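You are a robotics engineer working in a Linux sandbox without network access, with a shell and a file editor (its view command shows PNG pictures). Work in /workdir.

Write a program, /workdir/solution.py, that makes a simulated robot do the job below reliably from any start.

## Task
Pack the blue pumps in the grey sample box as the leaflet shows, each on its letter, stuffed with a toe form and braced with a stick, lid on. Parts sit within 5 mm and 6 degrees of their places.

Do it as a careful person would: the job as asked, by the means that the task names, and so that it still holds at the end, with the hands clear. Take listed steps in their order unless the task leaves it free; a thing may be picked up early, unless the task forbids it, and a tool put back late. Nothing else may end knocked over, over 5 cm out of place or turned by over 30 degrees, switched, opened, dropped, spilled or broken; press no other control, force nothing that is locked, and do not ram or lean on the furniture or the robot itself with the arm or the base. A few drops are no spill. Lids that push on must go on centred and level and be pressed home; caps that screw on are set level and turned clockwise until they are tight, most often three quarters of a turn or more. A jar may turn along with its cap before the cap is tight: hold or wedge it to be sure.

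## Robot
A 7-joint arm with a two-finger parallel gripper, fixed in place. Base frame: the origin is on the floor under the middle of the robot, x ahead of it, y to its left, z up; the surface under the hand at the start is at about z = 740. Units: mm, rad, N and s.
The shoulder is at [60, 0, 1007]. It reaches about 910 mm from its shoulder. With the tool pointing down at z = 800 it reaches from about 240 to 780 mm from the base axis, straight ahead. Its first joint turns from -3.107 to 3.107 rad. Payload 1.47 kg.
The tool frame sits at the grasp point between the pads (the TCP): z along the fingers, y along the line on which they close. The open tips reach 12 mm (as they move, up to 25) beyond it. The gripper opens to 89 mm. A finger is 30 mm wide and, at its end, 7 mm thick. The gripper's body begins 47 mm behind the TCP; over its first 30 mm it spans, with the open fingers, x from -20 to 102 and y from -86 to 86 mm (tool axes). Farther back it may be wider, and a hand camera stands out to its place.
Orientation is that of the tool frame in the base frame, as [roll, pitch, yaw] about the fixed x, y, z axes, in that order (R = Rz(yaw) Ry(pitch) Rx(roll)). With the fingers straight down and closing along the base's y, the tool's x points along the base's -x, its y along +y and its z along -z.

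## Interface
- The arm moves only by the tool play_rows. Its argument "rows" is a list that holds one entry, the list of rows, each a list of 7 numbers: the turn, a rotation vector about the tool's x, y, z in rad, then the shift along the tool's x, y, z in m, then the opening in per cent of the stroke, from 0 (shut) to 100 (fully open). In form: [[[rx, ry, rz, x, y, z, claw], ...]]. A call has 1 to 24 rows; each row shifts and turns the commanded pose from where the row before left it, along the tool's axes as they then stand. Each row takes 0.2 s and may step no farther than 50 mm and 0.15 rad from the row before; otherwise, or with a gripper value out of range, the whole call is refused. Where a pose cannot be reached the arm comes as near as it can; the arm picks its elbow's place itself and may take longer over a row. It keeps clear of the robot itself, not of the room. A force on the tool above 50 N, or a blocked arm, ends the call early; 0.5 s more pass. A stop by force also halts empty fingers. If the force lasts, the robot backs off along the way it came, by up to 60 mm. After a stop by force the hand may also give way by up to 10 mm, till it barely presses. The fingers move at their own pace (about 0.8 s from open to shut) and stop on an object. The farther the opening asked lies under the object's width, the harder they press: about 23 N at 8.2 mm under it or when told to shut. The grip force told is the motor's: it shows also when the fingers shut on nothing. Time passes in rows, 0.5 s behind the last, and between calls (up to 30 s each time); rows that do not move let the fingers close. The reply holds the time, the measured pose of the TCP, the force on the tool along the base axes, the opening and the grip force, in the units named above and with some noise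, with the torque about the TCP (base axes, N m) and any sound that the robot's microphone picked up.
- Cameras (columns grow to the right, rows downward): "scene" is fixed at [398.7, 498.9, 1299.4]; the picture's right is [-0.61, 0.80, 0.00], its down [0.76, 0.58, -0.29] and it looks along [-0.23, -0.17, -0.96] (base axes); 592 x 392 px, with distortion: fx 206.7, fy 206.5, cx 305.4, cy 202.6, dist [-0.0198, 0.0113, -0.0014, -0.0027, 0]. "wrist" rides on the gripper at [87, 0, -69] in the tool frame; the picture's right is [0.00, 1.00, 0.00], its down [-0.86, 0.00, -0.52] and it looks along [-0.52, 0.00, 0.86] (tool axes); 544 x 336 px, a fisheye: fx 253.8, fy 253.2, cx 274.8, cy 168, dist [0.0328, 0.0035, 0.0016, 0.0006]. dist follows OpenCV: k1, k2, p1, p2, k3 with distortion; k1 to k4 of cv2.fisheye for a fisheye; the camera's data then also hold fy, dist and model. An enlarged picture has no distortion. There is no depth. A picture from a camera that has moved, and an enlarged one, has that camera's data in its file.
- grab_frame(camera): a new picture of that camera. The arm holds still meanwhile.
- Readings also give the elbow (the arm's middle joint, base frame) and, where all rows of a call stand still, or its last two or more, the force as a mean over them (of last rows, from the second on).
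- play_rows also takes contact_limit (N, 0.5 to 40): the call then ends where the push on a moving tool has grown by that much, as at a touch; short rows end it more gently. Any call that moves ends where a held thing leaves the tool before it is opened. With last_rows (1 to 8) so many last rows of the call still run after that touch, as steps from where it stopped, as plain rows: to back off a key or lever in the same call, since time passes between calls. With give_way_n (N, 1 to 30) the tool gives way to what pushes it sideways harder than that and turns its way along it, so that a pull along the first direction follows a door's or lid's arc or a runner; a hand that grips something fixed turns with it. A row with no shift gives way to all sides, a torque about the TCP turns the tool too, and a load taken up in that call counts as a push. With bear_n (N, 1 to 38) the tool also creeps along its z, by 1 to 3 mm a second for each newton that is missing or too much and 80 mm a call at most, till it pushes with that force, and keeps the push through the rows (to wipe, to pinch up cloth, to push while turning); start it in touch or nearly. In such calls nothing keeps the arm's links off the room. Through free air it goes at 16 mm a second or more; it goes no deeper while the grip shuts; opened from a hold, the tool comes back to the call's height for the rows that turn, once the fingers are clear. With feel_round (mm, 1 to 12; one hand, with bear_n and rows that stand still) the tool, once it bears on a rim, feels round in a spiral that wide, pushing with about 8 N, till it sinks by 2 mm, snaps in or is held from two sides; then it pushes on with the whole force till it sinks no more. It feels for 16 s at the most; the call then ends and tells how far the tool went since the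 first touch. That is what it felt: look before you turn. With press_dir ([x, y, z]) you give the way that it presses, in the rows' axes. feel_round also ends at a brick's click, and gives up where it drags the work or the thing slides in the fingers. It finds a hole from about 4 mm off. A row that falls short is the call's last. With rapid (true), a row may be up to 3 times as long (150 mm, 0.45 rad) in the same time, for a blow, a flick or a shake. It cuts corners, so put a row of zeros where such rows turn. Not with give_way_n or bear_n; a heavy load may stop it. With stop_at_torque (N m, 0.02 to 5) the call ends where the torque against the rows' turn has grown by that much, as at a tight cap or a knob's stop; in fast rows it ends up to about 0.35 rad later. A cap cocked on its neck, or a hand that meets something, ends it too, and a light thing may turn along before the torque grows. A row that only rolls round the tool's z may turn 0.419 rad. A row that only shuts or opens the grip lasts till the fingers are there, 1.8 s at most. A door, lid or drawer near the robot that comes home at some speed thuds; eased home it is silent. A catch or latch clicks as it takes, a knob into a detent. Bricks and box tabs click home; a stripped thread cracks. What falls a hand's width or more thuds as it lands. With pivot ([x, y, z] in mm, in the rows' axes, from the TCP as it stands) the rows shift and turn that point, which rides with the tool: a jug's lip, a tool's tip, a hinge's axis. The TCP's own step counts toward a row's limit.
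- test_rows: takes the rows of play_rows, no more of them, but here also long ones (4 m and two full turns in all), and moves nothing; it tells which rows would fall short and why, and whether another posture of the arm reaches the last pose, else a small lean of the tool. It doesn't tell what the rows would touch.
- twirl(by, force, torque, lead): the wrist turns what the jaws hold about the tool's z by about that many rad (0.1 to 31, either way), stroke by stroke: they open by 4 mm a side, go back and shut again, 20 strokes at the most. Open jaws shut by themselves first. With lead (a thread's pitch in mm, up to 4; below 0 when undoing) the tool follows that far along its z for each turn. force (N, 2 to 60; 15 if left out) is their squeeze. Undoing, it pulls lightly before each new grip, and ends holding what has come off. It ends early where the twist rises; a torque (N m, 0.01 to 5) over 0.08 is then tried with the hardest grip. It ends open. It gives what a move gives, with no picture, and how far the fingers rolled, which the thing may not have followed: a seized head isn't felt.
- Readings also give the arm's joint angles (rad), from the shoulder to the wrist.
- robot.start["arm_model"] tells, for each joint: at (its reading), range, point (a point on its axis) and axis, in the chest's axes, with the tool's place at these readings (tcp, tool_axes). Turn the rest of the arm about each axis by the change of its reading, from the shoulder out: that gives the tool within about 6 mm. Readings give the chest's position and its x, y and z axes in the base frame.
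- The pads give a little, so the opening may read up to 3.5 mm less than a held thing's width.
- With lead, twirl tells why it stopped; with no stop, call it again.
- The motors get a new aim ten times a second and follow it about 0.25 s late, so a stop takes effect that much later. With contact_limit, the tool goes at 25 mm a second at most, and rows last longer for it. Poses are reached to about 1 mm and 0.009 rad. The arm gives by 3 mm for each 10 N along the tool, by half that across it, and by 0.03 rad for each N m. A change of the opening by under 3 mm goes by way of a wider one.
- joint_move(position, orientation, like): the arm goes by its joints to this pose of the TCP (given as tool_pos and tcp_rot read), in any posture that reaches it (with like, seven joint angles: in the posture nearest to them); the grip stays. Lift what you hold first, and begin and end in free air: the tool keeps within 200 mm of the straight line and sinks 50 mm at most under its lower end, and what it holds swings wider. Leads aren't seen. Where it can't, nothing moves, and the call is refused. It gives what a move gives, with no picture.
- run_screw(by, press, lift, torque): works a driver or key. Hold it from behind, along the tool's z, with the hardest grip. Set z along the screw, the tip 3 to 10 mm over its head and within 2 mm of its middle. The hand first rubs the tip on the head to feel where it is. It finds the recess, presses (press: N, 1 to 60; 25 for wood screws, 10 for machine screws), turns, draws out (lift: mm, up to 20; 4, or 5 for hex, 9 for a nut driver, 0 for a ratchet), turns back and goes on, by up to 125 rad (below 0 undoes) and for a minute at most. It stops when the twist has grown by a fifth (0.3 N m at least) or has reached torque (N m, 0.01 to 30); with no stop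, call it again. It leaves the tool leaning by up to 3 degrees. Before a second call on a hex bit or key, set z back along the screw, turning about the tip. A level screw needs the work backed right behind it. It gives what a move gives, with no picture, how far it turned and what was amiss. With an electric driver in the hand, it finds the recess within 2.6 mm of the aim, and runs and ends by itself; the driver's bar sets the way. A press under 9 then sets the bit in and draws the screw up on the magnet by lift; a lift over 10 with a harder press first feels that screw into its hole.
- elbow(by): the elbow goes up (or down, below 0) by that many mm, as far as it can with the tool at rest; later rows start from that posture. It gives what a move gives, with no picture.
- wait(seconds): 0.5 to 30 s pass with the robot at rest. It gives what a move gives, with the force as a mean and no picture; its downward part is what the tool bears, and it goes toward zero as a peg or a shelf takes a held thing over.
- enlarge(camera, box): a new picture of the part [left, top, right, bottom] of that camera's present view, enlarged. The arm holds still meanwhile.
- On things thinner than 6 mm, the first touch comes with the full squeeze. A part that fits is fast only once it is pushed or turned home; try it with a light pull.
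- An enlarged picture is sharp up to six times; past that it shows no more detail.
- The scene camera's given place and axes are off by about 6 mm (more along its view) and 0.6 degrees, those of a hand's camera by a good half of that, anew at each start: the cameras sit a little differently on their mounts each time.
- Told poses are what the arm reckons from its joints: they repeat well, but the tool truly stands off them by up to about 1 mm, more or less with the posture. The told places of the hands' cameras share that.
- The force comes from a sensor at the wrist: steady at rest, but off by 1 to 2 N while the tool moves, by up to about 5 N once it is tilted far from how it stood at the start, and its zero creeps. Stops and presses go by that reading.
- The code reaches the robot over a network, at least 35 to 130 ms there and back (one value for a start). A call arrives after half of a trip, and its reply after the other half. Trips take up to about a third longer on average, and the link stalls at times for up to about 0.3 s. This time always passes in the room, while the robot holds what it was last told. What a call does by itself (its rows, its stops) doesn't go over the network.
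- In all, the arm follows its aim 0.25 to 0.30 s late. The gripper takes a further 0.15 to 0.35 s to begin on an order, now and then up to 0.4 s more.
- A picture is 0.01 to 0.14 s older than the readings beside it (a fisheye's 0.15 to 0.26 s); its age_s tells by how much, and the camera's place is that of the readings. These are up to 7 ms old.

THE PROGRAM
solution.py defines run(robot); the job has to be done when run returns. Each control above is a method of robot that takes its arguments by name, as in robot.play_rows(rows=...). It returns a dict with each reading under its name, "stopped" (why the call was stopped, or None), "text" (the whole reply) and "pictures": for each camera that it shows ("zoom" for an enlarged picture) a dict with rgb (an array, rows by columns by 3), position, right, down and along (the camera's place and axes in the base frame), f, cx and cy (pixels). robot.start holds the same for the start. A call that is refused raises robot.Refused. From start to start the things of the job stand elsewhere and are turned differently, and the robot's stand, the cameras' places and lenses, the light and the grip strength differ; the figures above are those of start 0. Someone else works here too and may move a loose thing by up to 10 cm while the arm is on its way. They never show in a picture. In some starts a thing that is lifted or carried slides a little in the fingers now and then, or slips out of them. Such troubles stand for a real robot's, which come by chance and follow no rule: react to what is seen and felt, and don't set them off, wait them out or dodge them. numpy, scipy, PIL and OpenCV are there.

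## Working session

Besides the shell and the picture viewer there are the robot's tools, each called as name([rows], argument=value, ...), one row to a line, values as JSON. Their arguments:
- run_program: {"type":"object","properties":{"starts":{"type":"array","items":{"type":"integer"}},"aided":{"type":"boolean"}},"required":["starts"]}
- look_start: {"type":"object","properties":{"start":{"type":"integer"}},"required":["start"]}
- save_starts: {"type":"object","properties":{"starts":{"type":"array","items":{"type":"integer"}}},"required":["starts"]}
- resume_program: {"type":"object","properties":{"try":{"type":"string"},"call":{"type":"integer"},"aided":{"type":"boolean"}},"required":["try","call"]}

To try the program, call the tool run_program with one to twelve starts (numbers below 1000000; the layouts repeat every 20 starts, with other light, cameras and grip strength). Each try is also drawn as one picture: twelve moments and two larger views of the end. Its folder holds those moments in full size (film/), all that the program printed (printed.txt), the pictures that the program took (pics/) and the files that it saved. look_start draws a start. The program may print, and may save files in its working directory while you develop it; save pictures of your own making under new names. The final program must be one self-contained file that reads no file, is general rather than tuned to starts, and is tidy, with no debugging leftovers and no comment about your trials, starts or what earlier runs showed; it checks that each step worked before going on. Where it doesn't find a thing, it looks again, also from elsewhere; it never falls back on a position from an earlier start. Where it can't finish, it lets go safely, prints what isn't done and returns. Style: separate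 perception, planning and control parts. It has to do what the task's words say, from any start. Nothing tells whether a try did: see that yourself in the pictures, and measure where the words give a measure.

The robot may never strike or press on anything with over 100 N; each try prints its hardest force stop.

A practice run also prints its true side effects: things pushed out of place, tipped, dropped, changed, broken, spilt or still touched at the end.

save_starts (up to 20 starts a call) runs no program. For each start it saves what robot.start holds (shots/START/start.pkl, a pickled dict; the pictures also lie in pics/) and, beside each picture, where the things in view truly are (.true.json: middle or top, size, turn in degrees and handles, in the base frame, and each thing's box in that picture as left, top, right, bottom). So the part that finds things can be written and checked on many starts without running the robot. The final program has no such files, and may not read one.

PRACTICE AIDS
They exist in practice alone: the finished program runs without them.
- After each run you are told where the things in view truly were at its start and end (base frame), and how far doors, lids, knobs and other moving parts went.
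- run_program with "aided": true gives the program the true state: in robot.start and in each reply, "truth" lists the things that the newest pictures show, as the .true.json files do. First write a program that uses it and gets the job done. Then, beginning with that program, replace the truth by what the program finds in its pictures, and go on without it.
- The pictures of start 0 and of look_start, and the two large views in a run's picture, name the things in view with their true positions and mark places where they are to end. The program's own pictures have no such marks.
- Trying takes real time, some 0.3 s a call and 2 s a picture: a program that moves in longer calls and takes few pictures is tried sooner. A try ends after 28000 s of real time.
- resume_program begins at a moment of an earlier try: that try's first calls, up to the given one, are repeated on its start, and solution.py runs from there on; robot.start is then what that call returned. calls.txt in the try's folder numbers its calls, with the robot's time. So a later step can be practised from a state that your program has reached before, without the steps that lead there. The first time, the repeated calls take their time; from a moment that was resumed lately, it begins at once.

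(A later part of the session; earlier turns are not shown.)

```bash
cd /workdir; cat dev/src/50_planning.py
```

```text
# ======================================================================================
# Planning
# ======================================================================================

DOWN = turn(x=np.pi)
ARM_LENGTH, WRIST_BACK, WRIST_SIDE = 648.0, 247.0, 76.0
SPIN_LIMIT = rad(168)
SAFE_HEIGHT = TABLE + BOX_HEIGHT + 18
WIDE_BERTH = 25.0
TOUCH_OPENING = 4.0
RETREAT, DRAG_STANDOFF, PINCH_ROOM = 28.0, 36.0, 18.0
UNFIT = 100.0
DITHER = {2: (1.5, 1.5), 5: (-1.5, -1.5), 6: (1.5, -1.5), 7: (-1.5, 1.5)}
# The stand's plate, the arm's foot, and the mast on the plate.
ROBOT_SOLIDS = [(-135, 165, -130, 215, 0, TABLE), (-15, 135, -75, 75, 0, 1100), (-127, -77, 143, 193, 0, 1600)]
MAST = np.array([-102.0, 168.0])


class Trouble(Exception):
    """A step did not go as planned."""


def downward(x=0.0, y=0.0, z=0.0, spin=0.0):
    """The tool pointing down, with its camera standing out toward the direction `spin`."""
    return shift(x, y, z) @ turn(z=spin) @ DOWN


def to_polar(tool):
    """A tool pose as bearing, radius, height, spin from that bearing, and lean after that spin."""
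    offset = tool[:3, 3] - SHOULDER
    bearing = np.arctan2(offset[1], offset[0])
    local = turn(z=-bearing) @ tool
    lean = unit(np.cross(-UP, local[:3, 2])) * (np.pi - tilt(local))
    spin = heading(turn(*-lean) @ local)
    return np.array([bearing, np.hypot(*offset[:2]), tool[2, 3], spin, *carry(turn(z=-spin), lean)[:2]])


def from_polar(polar):
    bearing, radius, height, spin, *lean = polar
    return (shift(*SHOULDER[:2]) @ turn(z=bearing) @ shift(radius, 0, height)
            @ turn(z=spin) @ turn(*lean) @ DOWN)


def overhead(point, height):
    """The tool pose in which the camera looks straight down on a point from this height."""
    bearing, radius, *_ = to_polar(downward(*point))
    return from_polar([bearing, radius - 39, TABLE + height - 104, 0, 0, -rad(31)])


def lookout(station, point, height):
    """A pose over the free part of the table from which the camera has a good view of a point."""
    x, y, _ = carry(inverse(station.pose), point)
    return overhead(carry(station.pose, (np.clip(x, 60, 250), np.clip(y, -380, 380), 0)), height)


def spare_reach(tool):
    """By how much the arm is longer than it has to be for this pose."""
    back = carry(inverse(tool), SHOULDER) + WRIST_BACK * UP
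    return ARM_LENGTH - np.hypot(np.hypot(*back[:2]) - WRIST_SIDE, back[2])


def strain(tool):
    """Zero for a pose that the arm takes with ease, and more the nearer it is to its limits."""
    _, radius, _, spin, *_ = to_polar(tool)
    past_mast = np.linalg.norm(carry(tool, -WRIST_BACK * UP)[:2] - MAST)
    return (max(0, 14 - spare_reach(tool)) + max(0, 190 - radius) + max(0, 185 - past_mast) / 3
            + max(0, np.degrees(abs(spin) - SPIN_LIMIT)))


def upright_posture(tool):
    """Joint angles, roughly, with the elbow up over the line from the shoulder to the wrist."""
    bearing, _, _, spin, *_ = to_polar(tool)
    return np.array([bearing, -0.2, 0, 2.0, 0, 1.3, -spin])


def unwinding_pose(goal):
    """On the way to a far goal, the pose in which the shoulder can spin with the tool nearly at rest."""
    bearing, radius, _, spin, *_ = to_polar(goal)
    far = radius > 540 and goal[2, 2] < -0.3
    return from_polar([bearing, 495, TABLE + 240, spin, 0, 0]) if far else None


def levelling_postures(station):
    """Joint angles that lay the tool level at the table's left, the elbow passing ahead of the mast."""
    postures = rad(np.linspace((-40, 0, 90, 115, -20, 60, 10), (28, 48, 82, 128, -113, 133, 44), 3))
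    postures[:, 0] += heading(station.pose)
    return postures


@functools.lru_cache(64)
def hand(opening):
    return Solids.within(hand_bounds(opening))


def room(parts):
    """The blocks that the hand and its load have to keep clear of."""
    return sum((part.solids.at(part.pose) for part in parts), Solids.within(ROBOT_SOLIDS))


def straight(start, goal, step=15.0):
    """Poses along the straight way, the goal included."""
    distance, angle = gap(start, goal)
    count = max(1, int(np.ceil(max(distance / step, angle / 0.1))))
    return [blend(start, goal, (k + 1) / count) for k in range(count)]


def sweep(start, goal):
    """Poses along a way round the robot on which the wrist stays within its range."""
    a, b = to_polar(start), to_polar(goal)
    span = np.abs(b - a)
    count = max(1, int(np.ceil(max(gap(start, goal)[0] / 36, (span[0] + np.linalg.norm(span[3:])) / 0.14))))
    return [from_polar(a + (b - a) * (k + 1) / count) for k in range(count)]


def route(station, body, start, goal, sag):
    """A sweep whose ends have straight ways to the two poses.

    It stays well clear of the furniture, and of loose things wherever they may have been moved,
    even if the load sags by `sag` in the fingers.
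    """
    layer = Solids.within([-40, TABLE_DEPTH, -900, 900, 0, BOX_HEIGHT + 10 + sag - WIDE_BERTH])
    fixed = room([station]) + layer.at(station.pose)

    def ends(pose):
        needed = min(WIDE_BERTH, fixed.clearance(body, [pose])) - 1
        for offset in itertools.product((0, -90, -180, -280), (0, 90, -90), (0, 26, 60, 106, 130)):
            end = shift(*station.pose[:3, :3] @ offset) @ pose
            leg = straight(pose, end)
            if (max(map(strain, leg)) <= strain(pose) + 4 and fixed.clearance(body, [end]) >= WIDE_BERTH
                    and fixed.clearance(body, leg) >= needed):
                yield np.linalg.norm(offset), end

    pairs = sorted(itertools.product(ends(start), ends(goal)), key=lambda pair: pair[0][0] + pair[1][0])
    for (_, first), (_, last) in pairs:
        way = sweep(first, last)
        if min(map(spare_reach, way)) > 3 and fixed.clearance(body, way) >= WIDE_BERTH - 1:
            return [first, *way]
    raise Trouble("there is no clear way")


def aloft(body, pose):
    """The pose, raised until the hand and its load are at the travelling height."""
    return raised(pose, max(0, SAFE_HEIGHT - body.at(pose).lowest()))


def way_out(obstacles, body, first):
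    """Poses that lead from close work up to the travelling height, and how clear they stay."""
    enough = min(8, obstacles.clearance(body, [first]) - 1)
    options = []
    for distance, bearing in [(0, 0), *itertools.product((35, 70, 110), np.arange(8) * np.pi / 4)]:
        aside = shift(distance * np.cos(bearing), distance * np.sin(bearing)) @ first
        way = [first, aside, aloft(body, aside)]
        margin = obstacles.clearance(body, straight(first, aside) + straight(aside, way[2]))
        margin = min(margin, 12 - strain(aside), 12 - strain(way[2]))
        if margin >= enough:
            return way, margin
        options.append((margin - distance / 30, len(options), way, margin))
    return max(options)[2:]


def way_inward(station, obstacles, body, first):
    """Poses that lead up from near the table's front edge and away from it; None if there is no need or no room."""
    inward = 125 - carry(inverse(station.pose), first[:3, 3])[0]
    for share in (1, 0.6) if inward > 20 and first[2, 2] < -0.9 else ():
        aside = shift(*station.pose[:3, 0] * inward * share) @ first
        way = [first, blend(aside, aloft(body, aside), 0.3), aloft(body, aside)]
        if obstacles.clearance(body, straight(first, way[1]) + straight(*way[1:])) > 12 and not strain(aside):
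            return way
    return None


def awkwardness(obstacles, body, poses):
    """Zero for roomy poses within easy reach, and UNFIT or more for those that cannot be taken."""
    clearance, effort = obstacles.clearance(body, poses), max(map(strain, poses))
    return max(0, 12 - clearance) + effort + UNFIT * (clearance < 3 or effort > 8)


def about(point, rotation):
    """The pose that turns about an axis through this point."""
    return shift(*point) @ rotation @ shift(*np.negative(point))


class Task:
    """How a part is gripped, and how it gets to its seat in the part that takes it, its host.

    `grips` are (cost, tool pose in the part's frame).  `lead_in` lists the part's poses in the
    host's frame; it is looked at in the one numbered `last_look`, and let go in the last one.
    `openings` are those before the grip, in it and after it, and `clasp` is the one asked for in it.
    The lead-in ends at a push of `push`, and may end `slack` short.  A part that cannot be gripped where it lies is dragged by one of its
    `handholds` (x, y, height of the tips, direction, width) or, failing that, by one of its `tops`.
    On a rounded top the fingers have to `overreach`, so that they bear on the far slope.
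    The part may be seen `tolerance` off its seat, and by `leeway` more from afar.  One that is farther
    off is gripped anew or, where there is no room for that, towed home by fingers spread in its `hollow`.
    """

    def __init__(self, part, host, seat, grips, openings, lead_in):
        self.part, self.host, self.seat, self.grips = part, host, seat, grips
        self.opening, self.width, self.release = openings
        self.clasp = 0
        self.lead_in, self.last_look = lead_in, 0
        self.turns = [(0, symmetry) for symmetry in part.symmetries]
        self.standoff, self.postures, self.guides = 32, [], [host]
        self.push, self.slack, self.graze, self.tolerance, self.leeway = 3, 5, 0, 4.2, 2.3
        self.handholds, self.tops, self.overreach, self.hollow = [], [], 0, None
        self.hold, self.misses = None, 0

    def fills(self, opening):
        """Whether shut fingers that stand this far apart can have the part between them."""
        return max(0.5 * self.width, self.width - 4) < opening < self.width + 2.5

    def needs_new_grip(self, hold):
        """Whether the part has slid in the fingers, or missed its seat so often that the grip is in doubt."""
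        pads = shift(z=12)
        distance, angle = gap(pads, hold @ inverse(self.hold) @ pads)
        return self.misses == 3 or self.misses < 2 and (distance > 8 or angle > rad(12))

    def aim(self):
        return self.host.pose

    def tool_path(self, hold):
        """The tool's poses along the lead-in, which comes in a little from another side after misses."""
        aside = shift(*DITHER.get(self.misses, ()))
        return [self.aim() @ pose @ inverse(hold) for pose in [*aside @ self.lead_in[:-1], self.lead_in[-1]]]

    def lead_out(self, tool):
        """The tool's poses after it has let go."""
        return [tool @ shift(z=-RETREAT)]

    def misfit(self):
        """The part's pose in the frame of its seat."""
        seat = self.host.pose @ self.seat
        return inverse(seat) @ self.part.nearest(self.part.pose, seat)

    def in_place(self):
        """Whether the part is on its seat, with a margin for the error of seeing it."""
        off = self.misfit()
        angle = np.arccos(min(off[0, 0], 1)) if self.part.name == "stick" else gap(np.eye(4), off)[1]
        return np.linalg.norm(off[:3, 3]) < self.tolerance and angle < rad(5.2)


def divider_task(kit):
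    """The divider passes the box's rim over the pockets, and only then moves back into the bay."""
    grips = [(cost, symmetry @ downward(x, 0, z)) for symmetry in kit.divider.symmetries
             for cost, x, z in ((0, 50, 72), (3, 50, 82), (5, 85, 82))]
    seat = shift(BAY_MIDDLE, 0, CARD)
    lead_in = [shift(x, 0, z) @ seat for x, z in ((9, 74), (-1, 68), (0, 45), (0, -0.5))]
    task = Task(kit.divider, kit.box, seat, grips, (17, 2.6, 14), lead_in)
    task.slack = 8
    task.handholds = [(x, 0, 57, 0, 2.6) for x in (-100, -50, 0, 50, 100)]
    return task


def pump_task(kit, pump, side):
    """A pump is pinched by that wall of its heel cup which will face the divider.

    It comes down in the middle of its lane, so that its widest part passes the box's rim and the divider.
    """
    seat = shift(BAY_MIDDLE, side * SHOE_LANE, CARD) @ turn(z=np.pi * (side < 0))
    grips = [(cost, downward(-68, -26.3, 69.4, rad(spin))) for cost, spin in ((0, 6), (8, 186))]
    lead_in = [seat @ shift(0, y, z) for y, z in ((4 * side, 62), (1, 14), (1, -0.5))]
    task = Task(pump, kit.box, seat, grips, (24, 5.7, 9), lead_in)
    task.handholds = [(-72, 26.5, 45, 0, 6), (-72, -26.5, 45, 0, 6), (-92, 0, 42, 0, 59), (50, -5 * side, 4, 0, 68)]
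    task.last_look, task.tolerance, task.leeway = 1, 3.7, 2.8
    task.hollow = downward(-80, 0, 72)
    return task


def form_task(form, pump, side):
    """A form is held by its fork and slid down the insole, rolled so that the hand clears the box."""
    y, angle = -4.3 * side, rad(5 if side > 0 else 8)
    roll = about((10, 0, 0), turn(z=-0.4 * angle)) @ about((0, 0, 12), turn(x=angle))
    grips = [(cost + lean / 3, about((-12.5, 0, 23), turn(y=rad(lean))) @ downward(-28, 0, 47.9, spin))
             for cost, spin in ((0, np.pi), (8, 0)) for lean in (0, 10, 20)]
    lead_in = [shift(x, y, z) @ about((-11, 0, 0), turn(y=rad(dive))) @ roll
               for x, z, dive in ((12, 27, 6), (28, 20, 7), (43, 13.5, 4), (55, 9.3, 0))]
    task = Task(form, pump, shift(53, y, 5.5), grips, (29, 18, 23), lead_in)
    task.handholds = [(0.7, 0, 3.5, 90, 61.5), (-24, 0, 14, 0, 18)]
    task.tops, task.overreach = [(4, 0, 20), (9, 0, 19)], 14
    task.push, task.slack = 5, 6.5
    return task


class Bracing(Task):
    """A stick comes down ahead of its seat, to pass the heel cup's rim, and drops into the fork."""

    def __init__(self, stick, form, pump, side):
        seat = shift(39.5, -4.3 * side, 26) @ turn(y=rad(9)) @ shift(-75)
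        lead_in = [shift(x, 0, z) @ seat @ turn(x=rad(10)) for x, z in ((6, 17), (0, 10), (0, 0))]
        grips = [(0, downward(24, 0, 19.7)), (1, downward(20, 0, 19.7)), (6, downward(22, 0, 22.2))]
        super().__init__(stick, pump, seat, grips, (20, 7, 13), lead_in)
        self.turns = [(abs(roll) / 10, flip @ turn(x=rad(roll)))
                      for flip in stick.symmetries for roll in range(-30, 31, 6)]
        self.guides, self.slack, self.graze, self.leeway = [pump, form], 8, 2.5, 0.3
        self.handholds = [(x, 0, -2.6, 0, 7) for x in (-60, 0, 60)]

    def aim(self):
        """The pump's frame, turned about the stick's rear end so that the stick points at the fork."""
        pump, form = self.guides
        rear, fork = carry(self.seat, (-75, 0, 0)), carry(inverse(pump.pose) @ form.pose, (-20, 0, 25))
        return pump.pose @ about(rear, turn(z=np.clip((fork - rear)[1] / 140, -0.05, 0.05)))


def block_task(part, host, seat, grips, drop):
    """A block is held by its ends, and let go `drop` mm over its seat."""
    length, width, height = part.shape.high - part.shape.low
    task = Task(part, host, seat, grips, (length + 14, length, length + 6), [raised(seat, 18), raised(seat, drop)])
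    task.handholds = [(0, 0, 4, 90, length), *((x * length, 0, 4, 0, width) for x in (-0.28, 0, 0.28))]
    task.tops, task.tolerance = [(x * length, 0, height) for x in (-0.28, 0, 0.28)], 5
    return task


def pocket_task(kit, part, side, tips, drop):
    """A thing for a pocket is held with the finger tips `tips` mm over its foot."""
    seat = shift(POCKET_X, side * POCKET_Y, POCKET_FLOOR) @ turn(z=np.pi / 2)
    grips = [(abs(lean) / 3, shift(z=tips + 15.5 * abs(np.sin(rad(lean)))) @ turn(x=rad(lean))
              @ downward(0, 0, finger_reach(2 * part.shape.high[0]), spin))
             for spin in (np.pi / 2, -np.pi / 2) for lean in (0, 10, -10, 20, -20) if abs(lean) <= 2 * tips]
    return block_task(part, kit.box, seat, grips, drop)


def rolling_task(kit, part, onward):
    """A block is set down on a free spot, leaning so far over an edge that it tips on to its next face.

    It rolls about its own x if it has to go `onward`, and otherwise either way.
    """
    length, width, height = part.shape.high - part.shape.low
    grip = shift(z=9) @ turn(x=rad(-24)) @ downward(0, 0, finger_reach(length), np.pi / 2)
    tipping = about((0, -width / 2, 0), turn(x=np.arctan2(width, height) + rad(20)))
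    fixed, loose, body = room([kit.station]), room(kit.loose(part)), hand(length + 14)

    def cost(spot):
        tools = [kit.station.pose @ spot @ pose @ shift(z=z) for pose in (grip, tipping @ grip) for z in (0, -RETREAT)]
        return (3 * awkwardness(fixed, body, [raised(tool, 6) for tool in tools])
                + max(0, 50 - loose.clearance(body, tools)) + gap(tools[0], part.pose)[0] / 50)

    spots = [shift(x, y) @ turn(z=rad(angle)) for x in (100, 160, 220) for y in range(-360, 361, 90)
             for angle in range(0, 360, 45)]
    task = block_task(part, kit.station, min(spots, key=cost) @ tipping, [(0, grip)], 1)
    task.turns, task.guides = task.turns[:1 if onward else 2], []
    return task


def righting_tasks(kit):
    """Ways to bring the fallen divider on to the lid: upright by a flange, or else on its side by its edges."""
    part, top = kit.divider, shift(z=LID_HEIGHT)

    def task(seat, grips, openings):
        grips = [(cost, symmetry @ grip @ turn(z=spin)) for cost, grip in grips for symmetry in part.symmetries
                 for spin in (0, np.pi)]
        task = Task(part, kit.lid, seat, grips, openings, [raised(seat, 25), raised(seat, -1)])
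        task.guides, task.slack = [], 26
        return task

    flange = [(abs(lean - 45) / 4, shift(128.2, -17, 54) @ turn(x=rad(lean)) @ downward(0, 0, 24.5, np.pi / 2))
              for lean in (30, 45, 60)]
    edges = [(abs(x) / 10 + abs(lean) / 5, shift(x, 0, 35) @ turn(x=-np.pi / 2) @ turn(y=rad(lean))
              @ downward(0, 0, finger_reach(70) - 14)) for x in range(-60, 61, 30) for lean in (-25, 0, 25)]
    laying = task(top @ shift(z=14.5) @ turn(y=rad(-5.8)) @ turn(x=np.pi / 2) @ shift(z=-35), edges, (84, 70, 80))
    laying.clasp = 65.5
    return task(top, flange, (20, 2.6, 16)), laying


class Closing(Task):
    """The lid is held by one end and hooked over the box's far end, one corner after the other."""

    def __init__(self, kit):
        def tilted(ahead, above, roll=0, swerve=0):
            end = LID_LENGTH / 2 - CARD
            return (shift(ahead - end, 0, BOX_HEIGHT + above) @ turn(z=swerve / LID_LENGTH)
                    @ turn(y=rad(9)) @ turn(x=rad(roll)) @ shift(end))

        pinch = shift(z=-finger_reach(LID_HEIGHT))
        grips = [(abs(skew) / 3, shift(14 - LID_LENGTH / 2, 0, LID_HEIGHT / 2) @ turn(z=rad(skew))
                  @ turn(y=np.pi / 2) @ turn(z=np.pi / 2) @ pinch) for skew in range(-12, 17, 4)]
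        lead_in = [tilted(8, 68, 5, -8), tilted(8, 46.5, 5, -8), tilted(8, 46.5, 5, 3.5), tilted(8, 38, 0, 2),
                   tilted(6, 27), tilted(1.5, 27)]
        seat = shift(z=BOX_HEIGHT + CARD - LID_HEIGHT)
        super().__init__(kit.lid, kit.box, seat, grips, (50, LID_HEIGHT, 50), lead_in)
        self.standoff, self.postures, self.guides = 45, levelling_postures(kit.station), []
        self.tops = [(x, y, LID_HEIGHT) for x, y in ((0, 0), (70, 0), (-70, 0), (0, 50), (0, -50))]

    def lead_out(self, tool):
        """The lower finger slopes down before it is drawn out, or the lid's wall catches on its tip."""
        wall = carry(self.host.pose, (-LID_LENGTH / 2, 0, BOX_HEIGHT + 18))
        sloped = about(wall, turn(*self.host.pose[:3, 1] * rad(20))) @ tool
        return [sloped, sloped @ shift(z=-RETREAT)]


def packing_order(kit):
    """The leaflet's steps. The left pump and the carton go on the box's +y side.

    A pump's step comes up again after its form's, since the form may push it along as it slides in.
    """
    sides = (1, -1)
    pumps = [pump_task(kit, pump, side) for pump, side in zip(kit.pumps, sides)]
    forms = map(form_task, kit.forms, kit.pumps, sides)
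    return [divider_task(kit), *pumps, *itertools.chain(*zip(forms, pumps)),
            *map(Bracing, kit.sticks, kit.forms, kit.pumps, sides),
            pocket_task(kit, kit.carton, 1, 13, -0.5), pocket_task(kit, kit.sachet, -1, 8.5, 3.5),
            Closing(kit)]


def seating_cost(kit, task, hold):
    """How awkward it is to bring a part to its seat when it sits in the hand like this."""
    path, body = task.tool_path(hold), hand(task.release)
    path += task.lead_out(path[-1])
    snug = room([kit.box]).clearance(body, path)
    return awkwardness(room([kit.station]), body, path) + max(0, -snug) + UNFIT * (snug < -4)


def rank_grips(kit, task, pose):
    """(cost, tool pose in the part's frame, resulting hold) for a part in this pose, best first."""
    around, body = room(kit.known(task.part)), hand(task.opening)
    options = []
    for (cost, grip), (extra, turned) in itertools.product(task.grips, task.turns):
        tool = pose @ turned @ grip
        extra += abs(to_polar(tool)[3] - to_polar(task.tool_path(inverse(grip))[0])[3]) / 3
        cost += extra + awkwardness(around, body, [raised(tool, task.graze), tool @ shift(z=-task.standoff)])
        if cost < UNFIT:
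            options.append((cost + seating_cost(kit, task, inverse(grip)), turned @ grip, inverse(grip)))
    return sorted((option for option in options if option[0] < UNFIT), key=lambda option: option[0])


def plan_pick(kit, task):
    """The grip, the hold and the way down to it, for a part as it lies; None if there is none."""
    around = room(kit.known(task.part))
    for _, grip, hold in rank_grips(kit, task, task.part.pose)[:6]:
        way, margin = way_out(around, hand(task.opening), task.part.pose @ grip @ shift(z=-task.standoff))
        if margin > 2:
            return grip, hold, way[::-1]
    return None


def helpful_slides(kit, task):
    """Shifts across the table after which a part can be gripped, best first."""
    part = task.part
    around, loose = room(kit.known(part)), room(kit.known(part, kit.station))

    def room_along(poses):
        return min(7, loose.clearance(part.solids, poses), around.clearance(part.solids, [raised(p, 8) for p in poses]))

    options, needed = [], room_along([part.pose]) - 1
    for bearing in np.arange(24) * np.pi / 12:
        for distance in range(20, 200, 12):
            slide = shift(*kit.station.pose[:3, :3] @ (distance * np.cos(bearing), distance * np.sin(bearing), 0))
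            x, y, _ = carry(inverse(kit.station.pose) @ slide @ part.pose, part.shape.corners).T
            if (x.mean() < max(45, 0.35 * np.ptp(x)) or np.abs(y).max() > TABLE_SIDE + 4
                    or room_along([slide @ part.pose]) < needed):
                break
            options += [(cost + distance / 25, slide) for cost, *_ in rank_grips(kit, task, slide @ part.pose)[:1]]
    return sorted(options, key=lambda option: option[0])


def plan_nudge(kit, across, stroke):
    """Where the fingers begin and end a push on a lid that rides on the box's rim, and whether from on top.

    The push goes toward the edge that rides, an end first, or, with `across` at 1 or -1, along that edge.
    It is made on the lid's side if there is room for that.
    """
    lid, half = kit.lid.pose, np.array([LID_LENGTH, LID_WIDTH]) / 2
    rise = 2 * half * lid[2, :2]
    need = rise + carry(inverse(lid), kit.box.pose[:3, 3] + BOX_HEIGHT * UP)[:2]
    end_rides = (lid[2, 3] > TABLE + BOX_HEIGHT - 7 or abs(rise[0]) > 14) and abs(need[0]) > 2
    uphill = np.sign(need) * np.eye(2)[0 if end_rides else np.abs(need).argmax()]
    way = across * np.array([-uphill[1], uphill[0]]) if across else uphill
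    toward, reach = turn(z=heading(lid) + np.arctan2(way[1], way[0])), finger_reach(TOUCH_OPENING)
    side = shift(*carry(lid, (*half * (0.6 * abs(across) * uphill - way), LID_HEIGHT - 12))) @ toward
    options = [[side @ downward(x - 15.5, 0, reach, spin) for x in (-12, stroke)] for spin in (0, np.pi)]
    costs = [awkwardness(room([kit.station]), hand(TOUCH_OPENING), poses) for poses in options]
    if min(costs) < 8:
        return *options[np.argmin(costs)], False
    top = shift(*carry(lid, (*0.75 * half * uphill, LID_HEIGHT))) @ downward(0, 0, reach, heading(kit.station.pose))
    return top, shift(*toward[:3, 0] * (stroke + 3)) @ top, True


def leaning(x, y, z, spin, lean, cant, width):
    """The tool with its lowest point at height z, leaning along its fingers' faces and canted across them."""
    tool = (shift(x, y) @ turn(z=rad(spin)) @ turn(y=rad(lean)) @ turn(x=rad(cant))
            @ downward(-10 * np.sign(lean), 0, finger_reach(width)))
    return raised(tool, z - hand(width).at(tool).lowest())


def grasps(task, between):
    """(cost, tool pose in the part's frame, opening) for ways to pinch a part or to bear on it.

    The tool's angles come from a grid, which is shifted by the shares `between` of its steps.
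    """
    def grid(*ranges):
        return itertools.product(*(np.add(values, share * values.step) for values, share in zip(ranges, between)))

    for x, y, z, spin, width in task.handholds:
        tip, inner = finger_reach(width), max(0, width / 2 - 4)
        pads = [Solids.within([-11, 11, side * inner, side * inner, tip - 30, tip - 4.5]) for side in (1, -1)]
        for flip in 0, 180:
            for skew, lean, cant in grid(range(-20, 21, 10), range(-60, 61, 15), range(-21, 22, 7)):
                tool = leaning(x, y, z + abs(cant) / 7, spin + flip + skew, lean, cant, width)
                if all(task.part.solids.clearance(pad, [tool]) < 0 for pad in pads):
                    yield (lean / 20) ** 2 + abs(skew) / 4 + abs(cant) / 3, tool, width + PINCH_ROOM
    for top in task.tops:
        for spin, lean, cant in grid(range(0, 360, 30), range(-63, 64, 9), range(-20, 21, 20)):
            cost = 30 + np.hypot(*top[:2]) / 5 + (abs(lean) + abs(cant)) / 3
            tool = leaning(*top, spin, lean, cant, TOUCH_OPENING)
            yield cost, shift(*task.overreach * tool[:2, 2]) @ tool, TOUCH_OPENING


def clear_grasps(kit, task, between):
    """(cost, tool pose, opening) for those grasps that the hand has room for, best first."""
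    part, around, options = task.part, room(kit.known(task.part)), []
    for cost, grasp, opening in grasps(task, between):
        tool, body, hover = part.pose @ grasp, hand(opening), 2 * (opening == TOUCH_OPENING)
        if strain(tool) < 8 and part.solids.clearance(body, [raised(grasp, 3 + 2.5 * hover)]) > 2:
            way_in = [tool @ shift(z=-DRAG_STANDOFF), raised(tool, task.graze + hover)]
            cost += abs(to_polar(tool)[3]) + awkwardness(around, body, way_in)
            options += [(cost, tool, opening)] * int(cost < UNFIT)
    return sorted(options, key=lambda option: option[0])


def plan_drag(kit, task):
    """The way down, the grasp, its opening and the slide that bring a part out; None if there are none."""
    around, loose = room(kit.known(task.part)), room(kit.known(task.part, kit.station))
    slides, plans = helpful_slides(kit, task), []
    for between in itertools.product((0, -0.5), repeat=3) if slides else ():
        for cost, tool, opening in clear_grasps(kit, task, between)[:12]:
            way, margin = way_out(around, hand(opening), tool @ shift(z=-DRAG_STANDOFF))
            for extra, slide in slides[:12] if margin > 2 else ():
                path = [raised(pose, task.graze) for pose in straight(tool, slide @ tool)]
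                extra += sum(awkwardness(things, hand(opening), path) for things in (around, loose))
                extra += task.overreach * (1 + unit(slide[:3, 3]) @ tool[:3, 2])
                plans += [(cost + extra, way[::-1], tool, opening, slide)] * int(extra < UNFIT)
        if plans:
            return min(plans, key=lambda plan: plan[0])[1:]
    return None


def box_moves(kit):
    """Small moves of the box, least first, after which it stands clear and the lid's seat is in reach."""
    box, closing = kit.box, Closing(kit)
    tool = closing.tool_path(inverse(closing.grips[1][1]))[-1]
    around, outline = room(kit.known(box)), kit.lid.solids.at(closing.seat) + box.solids.at(raised(np.eye(4), 8))
    offsets = [(0, 0), (-15, 0), (-30, 0), (-42, 0), (-30, 30), (-30, -30), (0, 42), (0, -42)]
    for (x, y), angle in sorted(itertools.product(offsets, range(0, 21, 5)), key=lambda m: np.hypot(*m[0]) + 3 * m[1]):
        move = shift(*kit.station.pose[:3, :3] @ (x, y, 0)) @ about(box.pose[:3, 3], turn(z=rad(angle)))
        if (x or angle or y) and strain(move @ tool) == 0 and around.clearance(outline, [move @ box.pose]) > 6:
            yield move


def plan_box_move(kit, task):
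    """A pinch on the box's near wall, and a move of the box that makes way for a part; None if none does."""
    box, start = kit.box, kit.box.pose
    pinch = min((start @ downward(0, 1 - BOX_WIDTH / 2, BOX_HEIGHT + 10, spin) for spin in (0, np.pi)), key=strain)
    for move in box_moves(kit):
        kit.move(box, move @ start)
        helps = plan_pick(kit, task) or len(clear_grasps(kit, task, (0, 0, 0))) > 2 and helpful_slides(kit, task)
        kit.move(box, start)
        if helps:
            return pinch, move
    return None
```

```bash
cd /workdir; cat dev/src/40_eye.py dev/src/60_control.py
```

```text
# ======================================================================================
# Perception: where the things are
# ======================================================================================

CONVINCING = 0.33
SEATED = (3, 3, 1, 0.02, 0.02, 0.05)


def lying(shape, spread):
    """The spread of a guess that may slide and turn on what it lies on."""
    return spread, spread, 0, 0, 0, min(0.15, 1.3 * spread / shape.radius)


class Eye:
    """Keeps the poses of the kit's things up to date from wrist-camera pictures."""

    def __init__(self, kit):
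        self.kit, self.mount, self.tone = kit, None, 1.0

    def view(self, picture, tool, opening):
        """A picture made ready for use. The first one has to show the open fingers."""
        if self.mount is None:
            first = View(picture, np.zeros(6), tool, opening, 150 / np.median(picture["rgb"]))
            self.mount = seat_camera([first])
            self.tone = white_balance([first], [(FINGERTIPS, tool)], "hand")
        return View(picture, self.mount, tool, opening, self.tone)

    def scene(self, *but):
        return [(part.shape, part.pose) for part in self.kit.known(*but)]

    def under_lid(self):
        """Whether the lid is in the hand, and casts its shadow on what the camera sees."""
        return self.kit.load is self.kit.lid

    def find_table(self, views):
        """Searches round the robot for a table that faces it; tells whether it was found."""
        station, chart = self.kit.station, Chart(views, shift(*SHOULDER[:2], TABLE), (1600, 1600), 14)
        spots = chart.search(*table_swatch(), 4, table_worth=1)
        spots = [spot for spot in spots if carry(inverse(spot), SHOULDER)[0] < 0]
        spots += [spot @ shift(depth) for spot in spots[:1] for depth in (-135, -90, -45, 45, 90)]
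        guesses = [fit(views, Guess(station.shape, spot, lying(station.shape, 15)), []) for spot in spots]
        for guess in sorted(guesses, key=lambda guess: guess.merit):
            if guess.merit > CONVINCING:
                station.pose = guess.pose
        return station.pose is not None

    def balance(self, views):
        self.tone = white_balance(views, self.scene(), "table")
        for view in views:
            view.retone(self.tone)

    def calibrate(self, views):
        """Refits the camera's seat together with all that the views show with open fingers."""
        parts = self.kit.known()
        guesses = [Guess(part.shape, part.pose, lying(part.shape, 5)) for part in parts]
        fingers = Guess(FINGERTIPS, np.eye(4), np.zeros(6), rides=True)
        self.mount = settle(views, [*guesses, fingers], [], (4, 2.5, 1.5, 1, 1), self.mount)
        for part, guess in zip(parts, guesses):
            part.pose = guess.pose

    def _laden(self, part):
        """The shape of a part together with what is packed into it."""
        cargo = [moved(rider.shape.pieces, inverse(part.pose) @ rider.pose) for rider in self.kit.riders(part)]
        return Shape(sum(cargo, part.shape.pieces)) if cargo else part.shape

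    def _likely_places(self, part, views, nearby):
        """Poses that are worth a fit, and others for the case that none of those convinces."""
        kit = self.kit
        cell = np.clip(part.shape.radius / 22, 3, 7)
        pattern = swatch([(self._laden(part), part.resting)], cell)

        def best_on(middle, size, count):
            chart = Chart(views, middle, size, cell, self.scene(part))
            return [spot @ part.resting for spot in chart.search(*pattern, count, part.twofold)]

        if nearby:
            places = best_on(shift(*part.pose[:2, 3], TABLE), np.full(2, 240 + 2 * part.shape.radius), 12)
        else:
            places = best_on(kit.station.pose @ shift(TABLE_DEPTH / 2), (TABLE_DEPTH + 20, 2 * TABLE_SIDE + 20), 12)
        likely, others = places[:4], places[4:]
        if part in kit.sticks and kit.rest.pose is not None:
            likely += [kit.rest.pose @ notch for notch in NOTCHES]
        if part.fallen and part is not kit.lid:
            landings = best_on(raised(kit.lid.pose, LID_HEIGHT), (LID_LENGTH, LID_WIDTH), 2)
            landings += best_on(kit.box.pose @ shift(POCKET_X, 0, POCKET_TOP), (50, BOX_WIDTH), 2)
            likely += [spot for spot in landings if gap(spot, part.pose)[0] < 250]
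        return likely, others

    def _best_fit(self, part, views, starts, best):
        """The best (merit, pose), of the one given and of fits from these poses with what is packed into the part."""
        shape, others, twin = self._laden(part), self.scene(part), part.twin and part.twin.pose
        for start in starts:
            guess = fit(views, Guess(shape, start, lying(shape, 6), shaded=self.under_lid()), others)
            enough_shows = min(1, 3 * guess.seen / part.shape.radius)
            merit = guess.merit + 0.04 if start is part.pose else guess.merit * enough_shows
            if merit > best[0] and (twin is None or gap(guess.pose, twin)[0] > 20):
                best = merit, guess.pose
        return best

    def _search(self, part, views, nearby):
        likely, others = self._likely_places(part, views, nearby)
        merit, pose = self._best_fit(part, views, [part.pose] * (part.pose is not None) + likely, (0, likely[0]))
        if merit < CONVINCING + 0.17:
            lengthwise = [pose @ shift(share * part.shape.radius) for share in (-0.2, 0.2)]
            merit, pose = self._best_fit(part, views, others + lengthwise, (merit, pose))
        return merit, pose

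    def locate(self, part, views, nearby=False):
        """Searches the table, or the part's surroundings, for it; tells whether it was found."""
        finds = []
        for stance in part.stances:
            part.shape, part.solids = stance
            finds.append((*self._search(part, views, nearby), stance))
        merit, pose, (part.shape, part.solids) = max(finds, key=lambda find: find[0])
        leap = nearby and part is not self.kit.box and gap(pose, part.pose)[0] > 20
        if merit <= CONVINCING + 0.12 * leap:
            return False
        if part in self.kit.sticks and abs(pose[2, 3] - TABLE - NOTCHES[0][2, 3]) > 2:
            pose = between_ends(views, pose, self.scene(part))
        if part.pose is not None:
            pose = part.nearest(pose, part.pose)
            pose = blend(part.pose, pose, 0.6) if gap(pose, part.pose)[0] < 3 else pose
        self.kit.move(part, pose)
        return True

    def find_tumbled(self, part, views):
        """Searches round its last place for a part that may have landed askew; tells whether it has."""
        shape, others, cell = part.shape, self.scene(part), 6
        chart = Chart(views, shift(*part.pose[:2, 3], TABLE), (560, 560), cell)

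        def fitted(pose):
            return fit(views, Guess(shape, pose, (8, 8, 10, 0.1, 0.1, 0.08), shift(*carry(pose, shape.middle))), others)

        guesses = []
        for roll, pitch, height in part.tumbles:
            attitude = shift(z=height) @ turn(y=rad(pitch)) @ turn(x=rad(roll)) @ shift(*-shape.middle)
            spots = chart.search(*swatch([(shape, attitude)], cell), 3, table_worth=0)
            guesses += [fitted(spot @ attitude) for spot in spots]
        if part.twin:
            guesses = [guess for guess in guesses if gap(guess.pose, part.twin.pose)[0] > 35] or guesses
        best = fitted(max(guesses, key=lambda guess: guess.merit * np.sqrt(guess.seen)).pose)
        askew = best.merit > CONVINCING + 0.1 and (tilt(best.pose) > rad(6) or best.pose[2, 3] > TABLE + 8)
        if askew:
            self.kit.move(part, best.pose)
        return askew

    def shows_print(self, part, views):
        """Whether the colour varies across the middle of a block's top."""
        x, y = np.meshgrid(np.linspace(-0.7, 0.7, 29), np.linspace(-0.35, 0.35, 9))
        points = carry(part.pose, np.dstack([x, y, np.ones_like(x)]) * part.shape.high)
        redness = [view.read(view.project(points), view.tints)[..., 1] for view in views]
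        return all(np.ptp(np.percentile(values, (8, 92))) > 0.15 for values in redness)

    def tell_pumps_apart(self, views):
        """Swaps the places of the two pumps if their outlines fit better that way."""
        left, right = self.kit.pumps
        others = self.scene(left, right)
        (left_here, left_there), (right_there, right_here) = (
            [fit(views, Guess(pump.shape, place.pose, lying(pump.shape, 6)), others) for place in (left, right)]
            for pump in (left, right))
        if left_there.merit + right_there.merit > left_here.merit + right_here.merit:
            left.pose, right.pose = left_there.pose, right_there.pose

    def track(self, part, views, spread=None):
        """Refits a part near where it was; tells whether it is there."""
        spread = lying(part.shape, 1.5) if spread is None else spread
        guess = fit(views, Guess(part.shape, part.pose, spread), self.scene(part) + [
            (rider.shape, rider.pose) for rider in self.kit.riders(part)])
        if guess.merit > CONVINCING:
            self.kit.move(part, guess.pose)
        return guess.merit > CONVINCING

    def find_near(self, part, seat, views):
        """Searches all round a seat for the part that should be on it; tells whether it is there."""
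        others = self.scene(part) + [(rider.shape, rider.pose) for rider in self.kit.riders(part)]
        close, wide = (max((fit(views, Guess(part.shape, start, spread), others) for start in (seat, part.pose)),
                           key=lambda guess: guess.merit) for spread in (SEATED, (7, 7, 5, 0.08, 0.08, 0.1)))
        best = wide if wide.merit > close.merit + 0.06 else close
        if best.merit > CONVINCING:
            self.kit.move(part, best.pose)
        return best.merit > CONVINCING

    def still_there(self, part, view):
        """Whether a view, which need not be good for measuring, shows a part where it was."""
        shape = SHADED_BOX if self.under_lid() else part.shape
        guess = fit([view], Guess(shape, part.pose, lying(part.shape, 3), shaded=self.under_lid()), self.scene(part))
        distance, angle = gap(guess.pose, part.pose)
        within = 8 if part in (self.kit.box, self.kit.lid) else 4.5
        return guess.merit > CONVINCING and distance < within and angle < rad(5)

    def find_lid_on_box(self, view):
        """Finds the lid down on the box or riding on its rim; tells whether it is there at all."""
        box, lid = self.kit.box, self.kit.lid
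        sink = LID_HEIGHT - CARD
        seats = [shift(z=BOX_HEIGHT - sink * share) @ turn(x=x * sink / BOX_WIDTH, y=y * sink / BOX_LENGTH)
                 for x, y in itertools.product((0, 1, -1), repeat=2) for share in [1 - (abs(x) + abs(y)) / 2]]
        seats.append(shift(z=BOX_HEIGHT))
        chart = Chart([view], shift(*box.pose[:2, 3], TABLE), (620, 620), 7)
        spot = lid.nearest(chart.search(*swatch([(lid.shape, seats[0])], 7), 1, True)[0], box.pose)
        best = max((fit([view], Guess(lid.shape, place @ seat, (7, 7, 3, 0.03, 0.02, 0.04)), [])
                    for place in (box.pose, spot) for seat in seats), key=lambda guess: guess.merit)
        found = best.merit > CONVINCING and best.pose[2, 3] > TABLE + BOX_HEIGHT - sink - 12
        if found:
            if np.linalg.norm((best.pose - box.pose)[:2, 3]) > 25:
                self.kit.move(box, shift(*best.pose[:2, 3], TABLE) @ turn(z=heading(best.pose)))
            lid.pose = best.pose
        return found

    def missed(self, view, parts):
        """Those of the parts that the view should show well, and does not."""
        gone = []
        for part in parts:
            guess = Guess(part.shape, part.pose, lying(part.shape, 2))
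            settle([view], [guess], [item for item in self.scene() if item[1] is not part.pose], (2.5,))
            if guess.seen > 45 and guess.support < 0.25:
                gone.append(part)
        return gone

    def refit_load(self, view):
        """Finds how the load sits in the fingers now; tells whether it is seen there."""
        kit, load, others = self.kit, self.kit.load, self.scene(self.kit.load)

        def guess(hold, spread):
            return Guess(load.shape, hold, load.legible * spread, shift(z=12), rides=True)

        firm = guess(kit.first_hold, (min(0.7, load.shape.radius / 180), 0.6, 3, 0.03, 0.04, 0.03))
        settle([view], [firm], others, (2.5, 1.4, 0.9))
        sunk = [shift(z=depth) @ kit.first_hold for depth in np.arange(9, load.shape.high[2] / 3.7, 9)]
        slid = max((fit([view], guess(hold, (5, 1, 7, 0.06, 0.25, 0.06)), others) for hold in [kit.hold, *sunk]),
                   key=lambda option: option.merit)
        best = slid if slid.merit > firm.merit + 0.12 else firm
        if best.merit > CONVINCING:
            kit.hold = best.pose
            kit.move(load, view.tool @ kit.hold)
        return best.merit > CONVINCING

# ======================================================================================
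# Control
# ======================================================================================


class Arm:
    """Moves the tool through poses and keeps the latest readings."""

    def __init__(self, robot):
        self.robot = robot
        self.claw, self.fell_short = 100.0, False
        self._note(robot.start)

    def _note(self, reply):
        self.pose = shift(*reply["tool_pos"])
        self.pose[:3, :3] = Rotation.from_euler("xyz", reply["tcp_rot"]).as_matrix()
        self.force = np.array(reply["ft_force"], float)
        self.opening = float(np.clip(reply["gripper_width"], 0, FULL_OPENING))
        self.joints = np.array(reply["joint angles"], float)
        self.stopped = reply["stopped"]
        self.reply = reply

    def _rows(self, poses, step):
        rows, here = [], self.pose
        for pose in poses:
            distance, angle = gap(here, pose)
            count = int(np.ceil(max(distance / step, angle / min(0.145, step / 100)) - 0.02))
            for there in [blend(here, pose, (k + 1) / count) for k in range(count)]:
                between = inverse(here) @ there
                rows.append([*rotation_vector(between), *between[:3, 3] / 1000, self.claw])
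                here = there
        return rows

    def _move(self, control, **arguments):
        try:
            self._note(control(**arguments))
        except self.robot.Refused as refusal:
            raise Trouble(f"a move was refused ({refusal})") from None

    def _play(self, rows, **options):
        self._move(self.robot.play_rows, rows=[np.array(rows, float).tolist()], **options)

    def follow(self, poses, step=48.0, **options):
        """Goes through the poses in rows of at most `step` mm; tells whether nothing stopped it."""
        rows = self._rows(poses, step)
        for part in np.array_split(rows + [[0] * 6 + [self.claw]], len(rows) // 24 + 1) if rows else ():
            self._play(part, **options)
            if self.stopped:
                return False
        distance, angle = gap(self.pose, poses[-1])
        if distance > 7 or angle > 0.06:
            self.fell_short = True
            raise Trouble("the arm falls short")
        return True

    def wipe(self, goal, force):
        """Builds up a downward push on what the tool touches, keeps it on the way to the goal, and draws back."""
        rows = [[0] * 6 + [self.claw]] * 6 + self._rows([goal], max(6, gap(self.pose, goal)[0] / 17))
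        self._play(rows, bear_n=force, press_dir=(-self.pose[2, :3]).tolist())
        self._play(self._rows([self.pose @ shift(z=-35)], 7))

    def set_opening(self, opening):
        claw = float(np.clip(100 * opening / FULL_OPENING, 0, 100))
        if claw != self.claw:
            self.claw = claw
            self._play([[0] * 6 + [claw]] * 2)

    def picture(self):
        return self.robot.grab_frame(camera="wrist")["pictures"]["wrist"]

    def raise_elbow(self):
        """Brings the elbow back up if it has drifted to one side."""
        if abs(self.joints[2]) > 0.6:
            self._move(self.robot.elbow, by=300)

    def wound_up(self):
        """Whether the first and the third joint have turned far against each other."""
        return abs(self.joints[2]) > rad(80)

    def tangled(self):
        """Whether the wrist has flipped over, or the arm has fallen short in its present posture."""
        return self.fell_short or self.joints[5] < 0 and abs(self.joints[4]) > rad(90)

    def pose_at(self, joints):
        """Where the tool is, roughly, at these joint angles."""
        model = self.robot.start["arm_model"]
        pose, tool = shift(z=SHOULDER[2]), shift(*model["tcp"])
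        tool[:3, :3] = Rotation.from_matrix(np.transpose(model["tool_axes"])).as_matrix()
        for angle, at, point, axis in zip(joints, model["at"], model["point"], model["axis"]):
            pose = pose @ about(point, turn(*unit(axis) * (angle - at)))
        return pose @ tool

    def swing(self, goal, posture):
        """Goes to a pose by the joints, into the posture nearest to this one."""
        angles = Rotation.from_matrix(goal[:3, :3]).as_euler("xyz")
        self._move(self.robot.joint_move, position=goal[:3, 3].tolist(), orientation=angles.tolist(),
                   like=posture.tolist())
        self.fell_short = False
```

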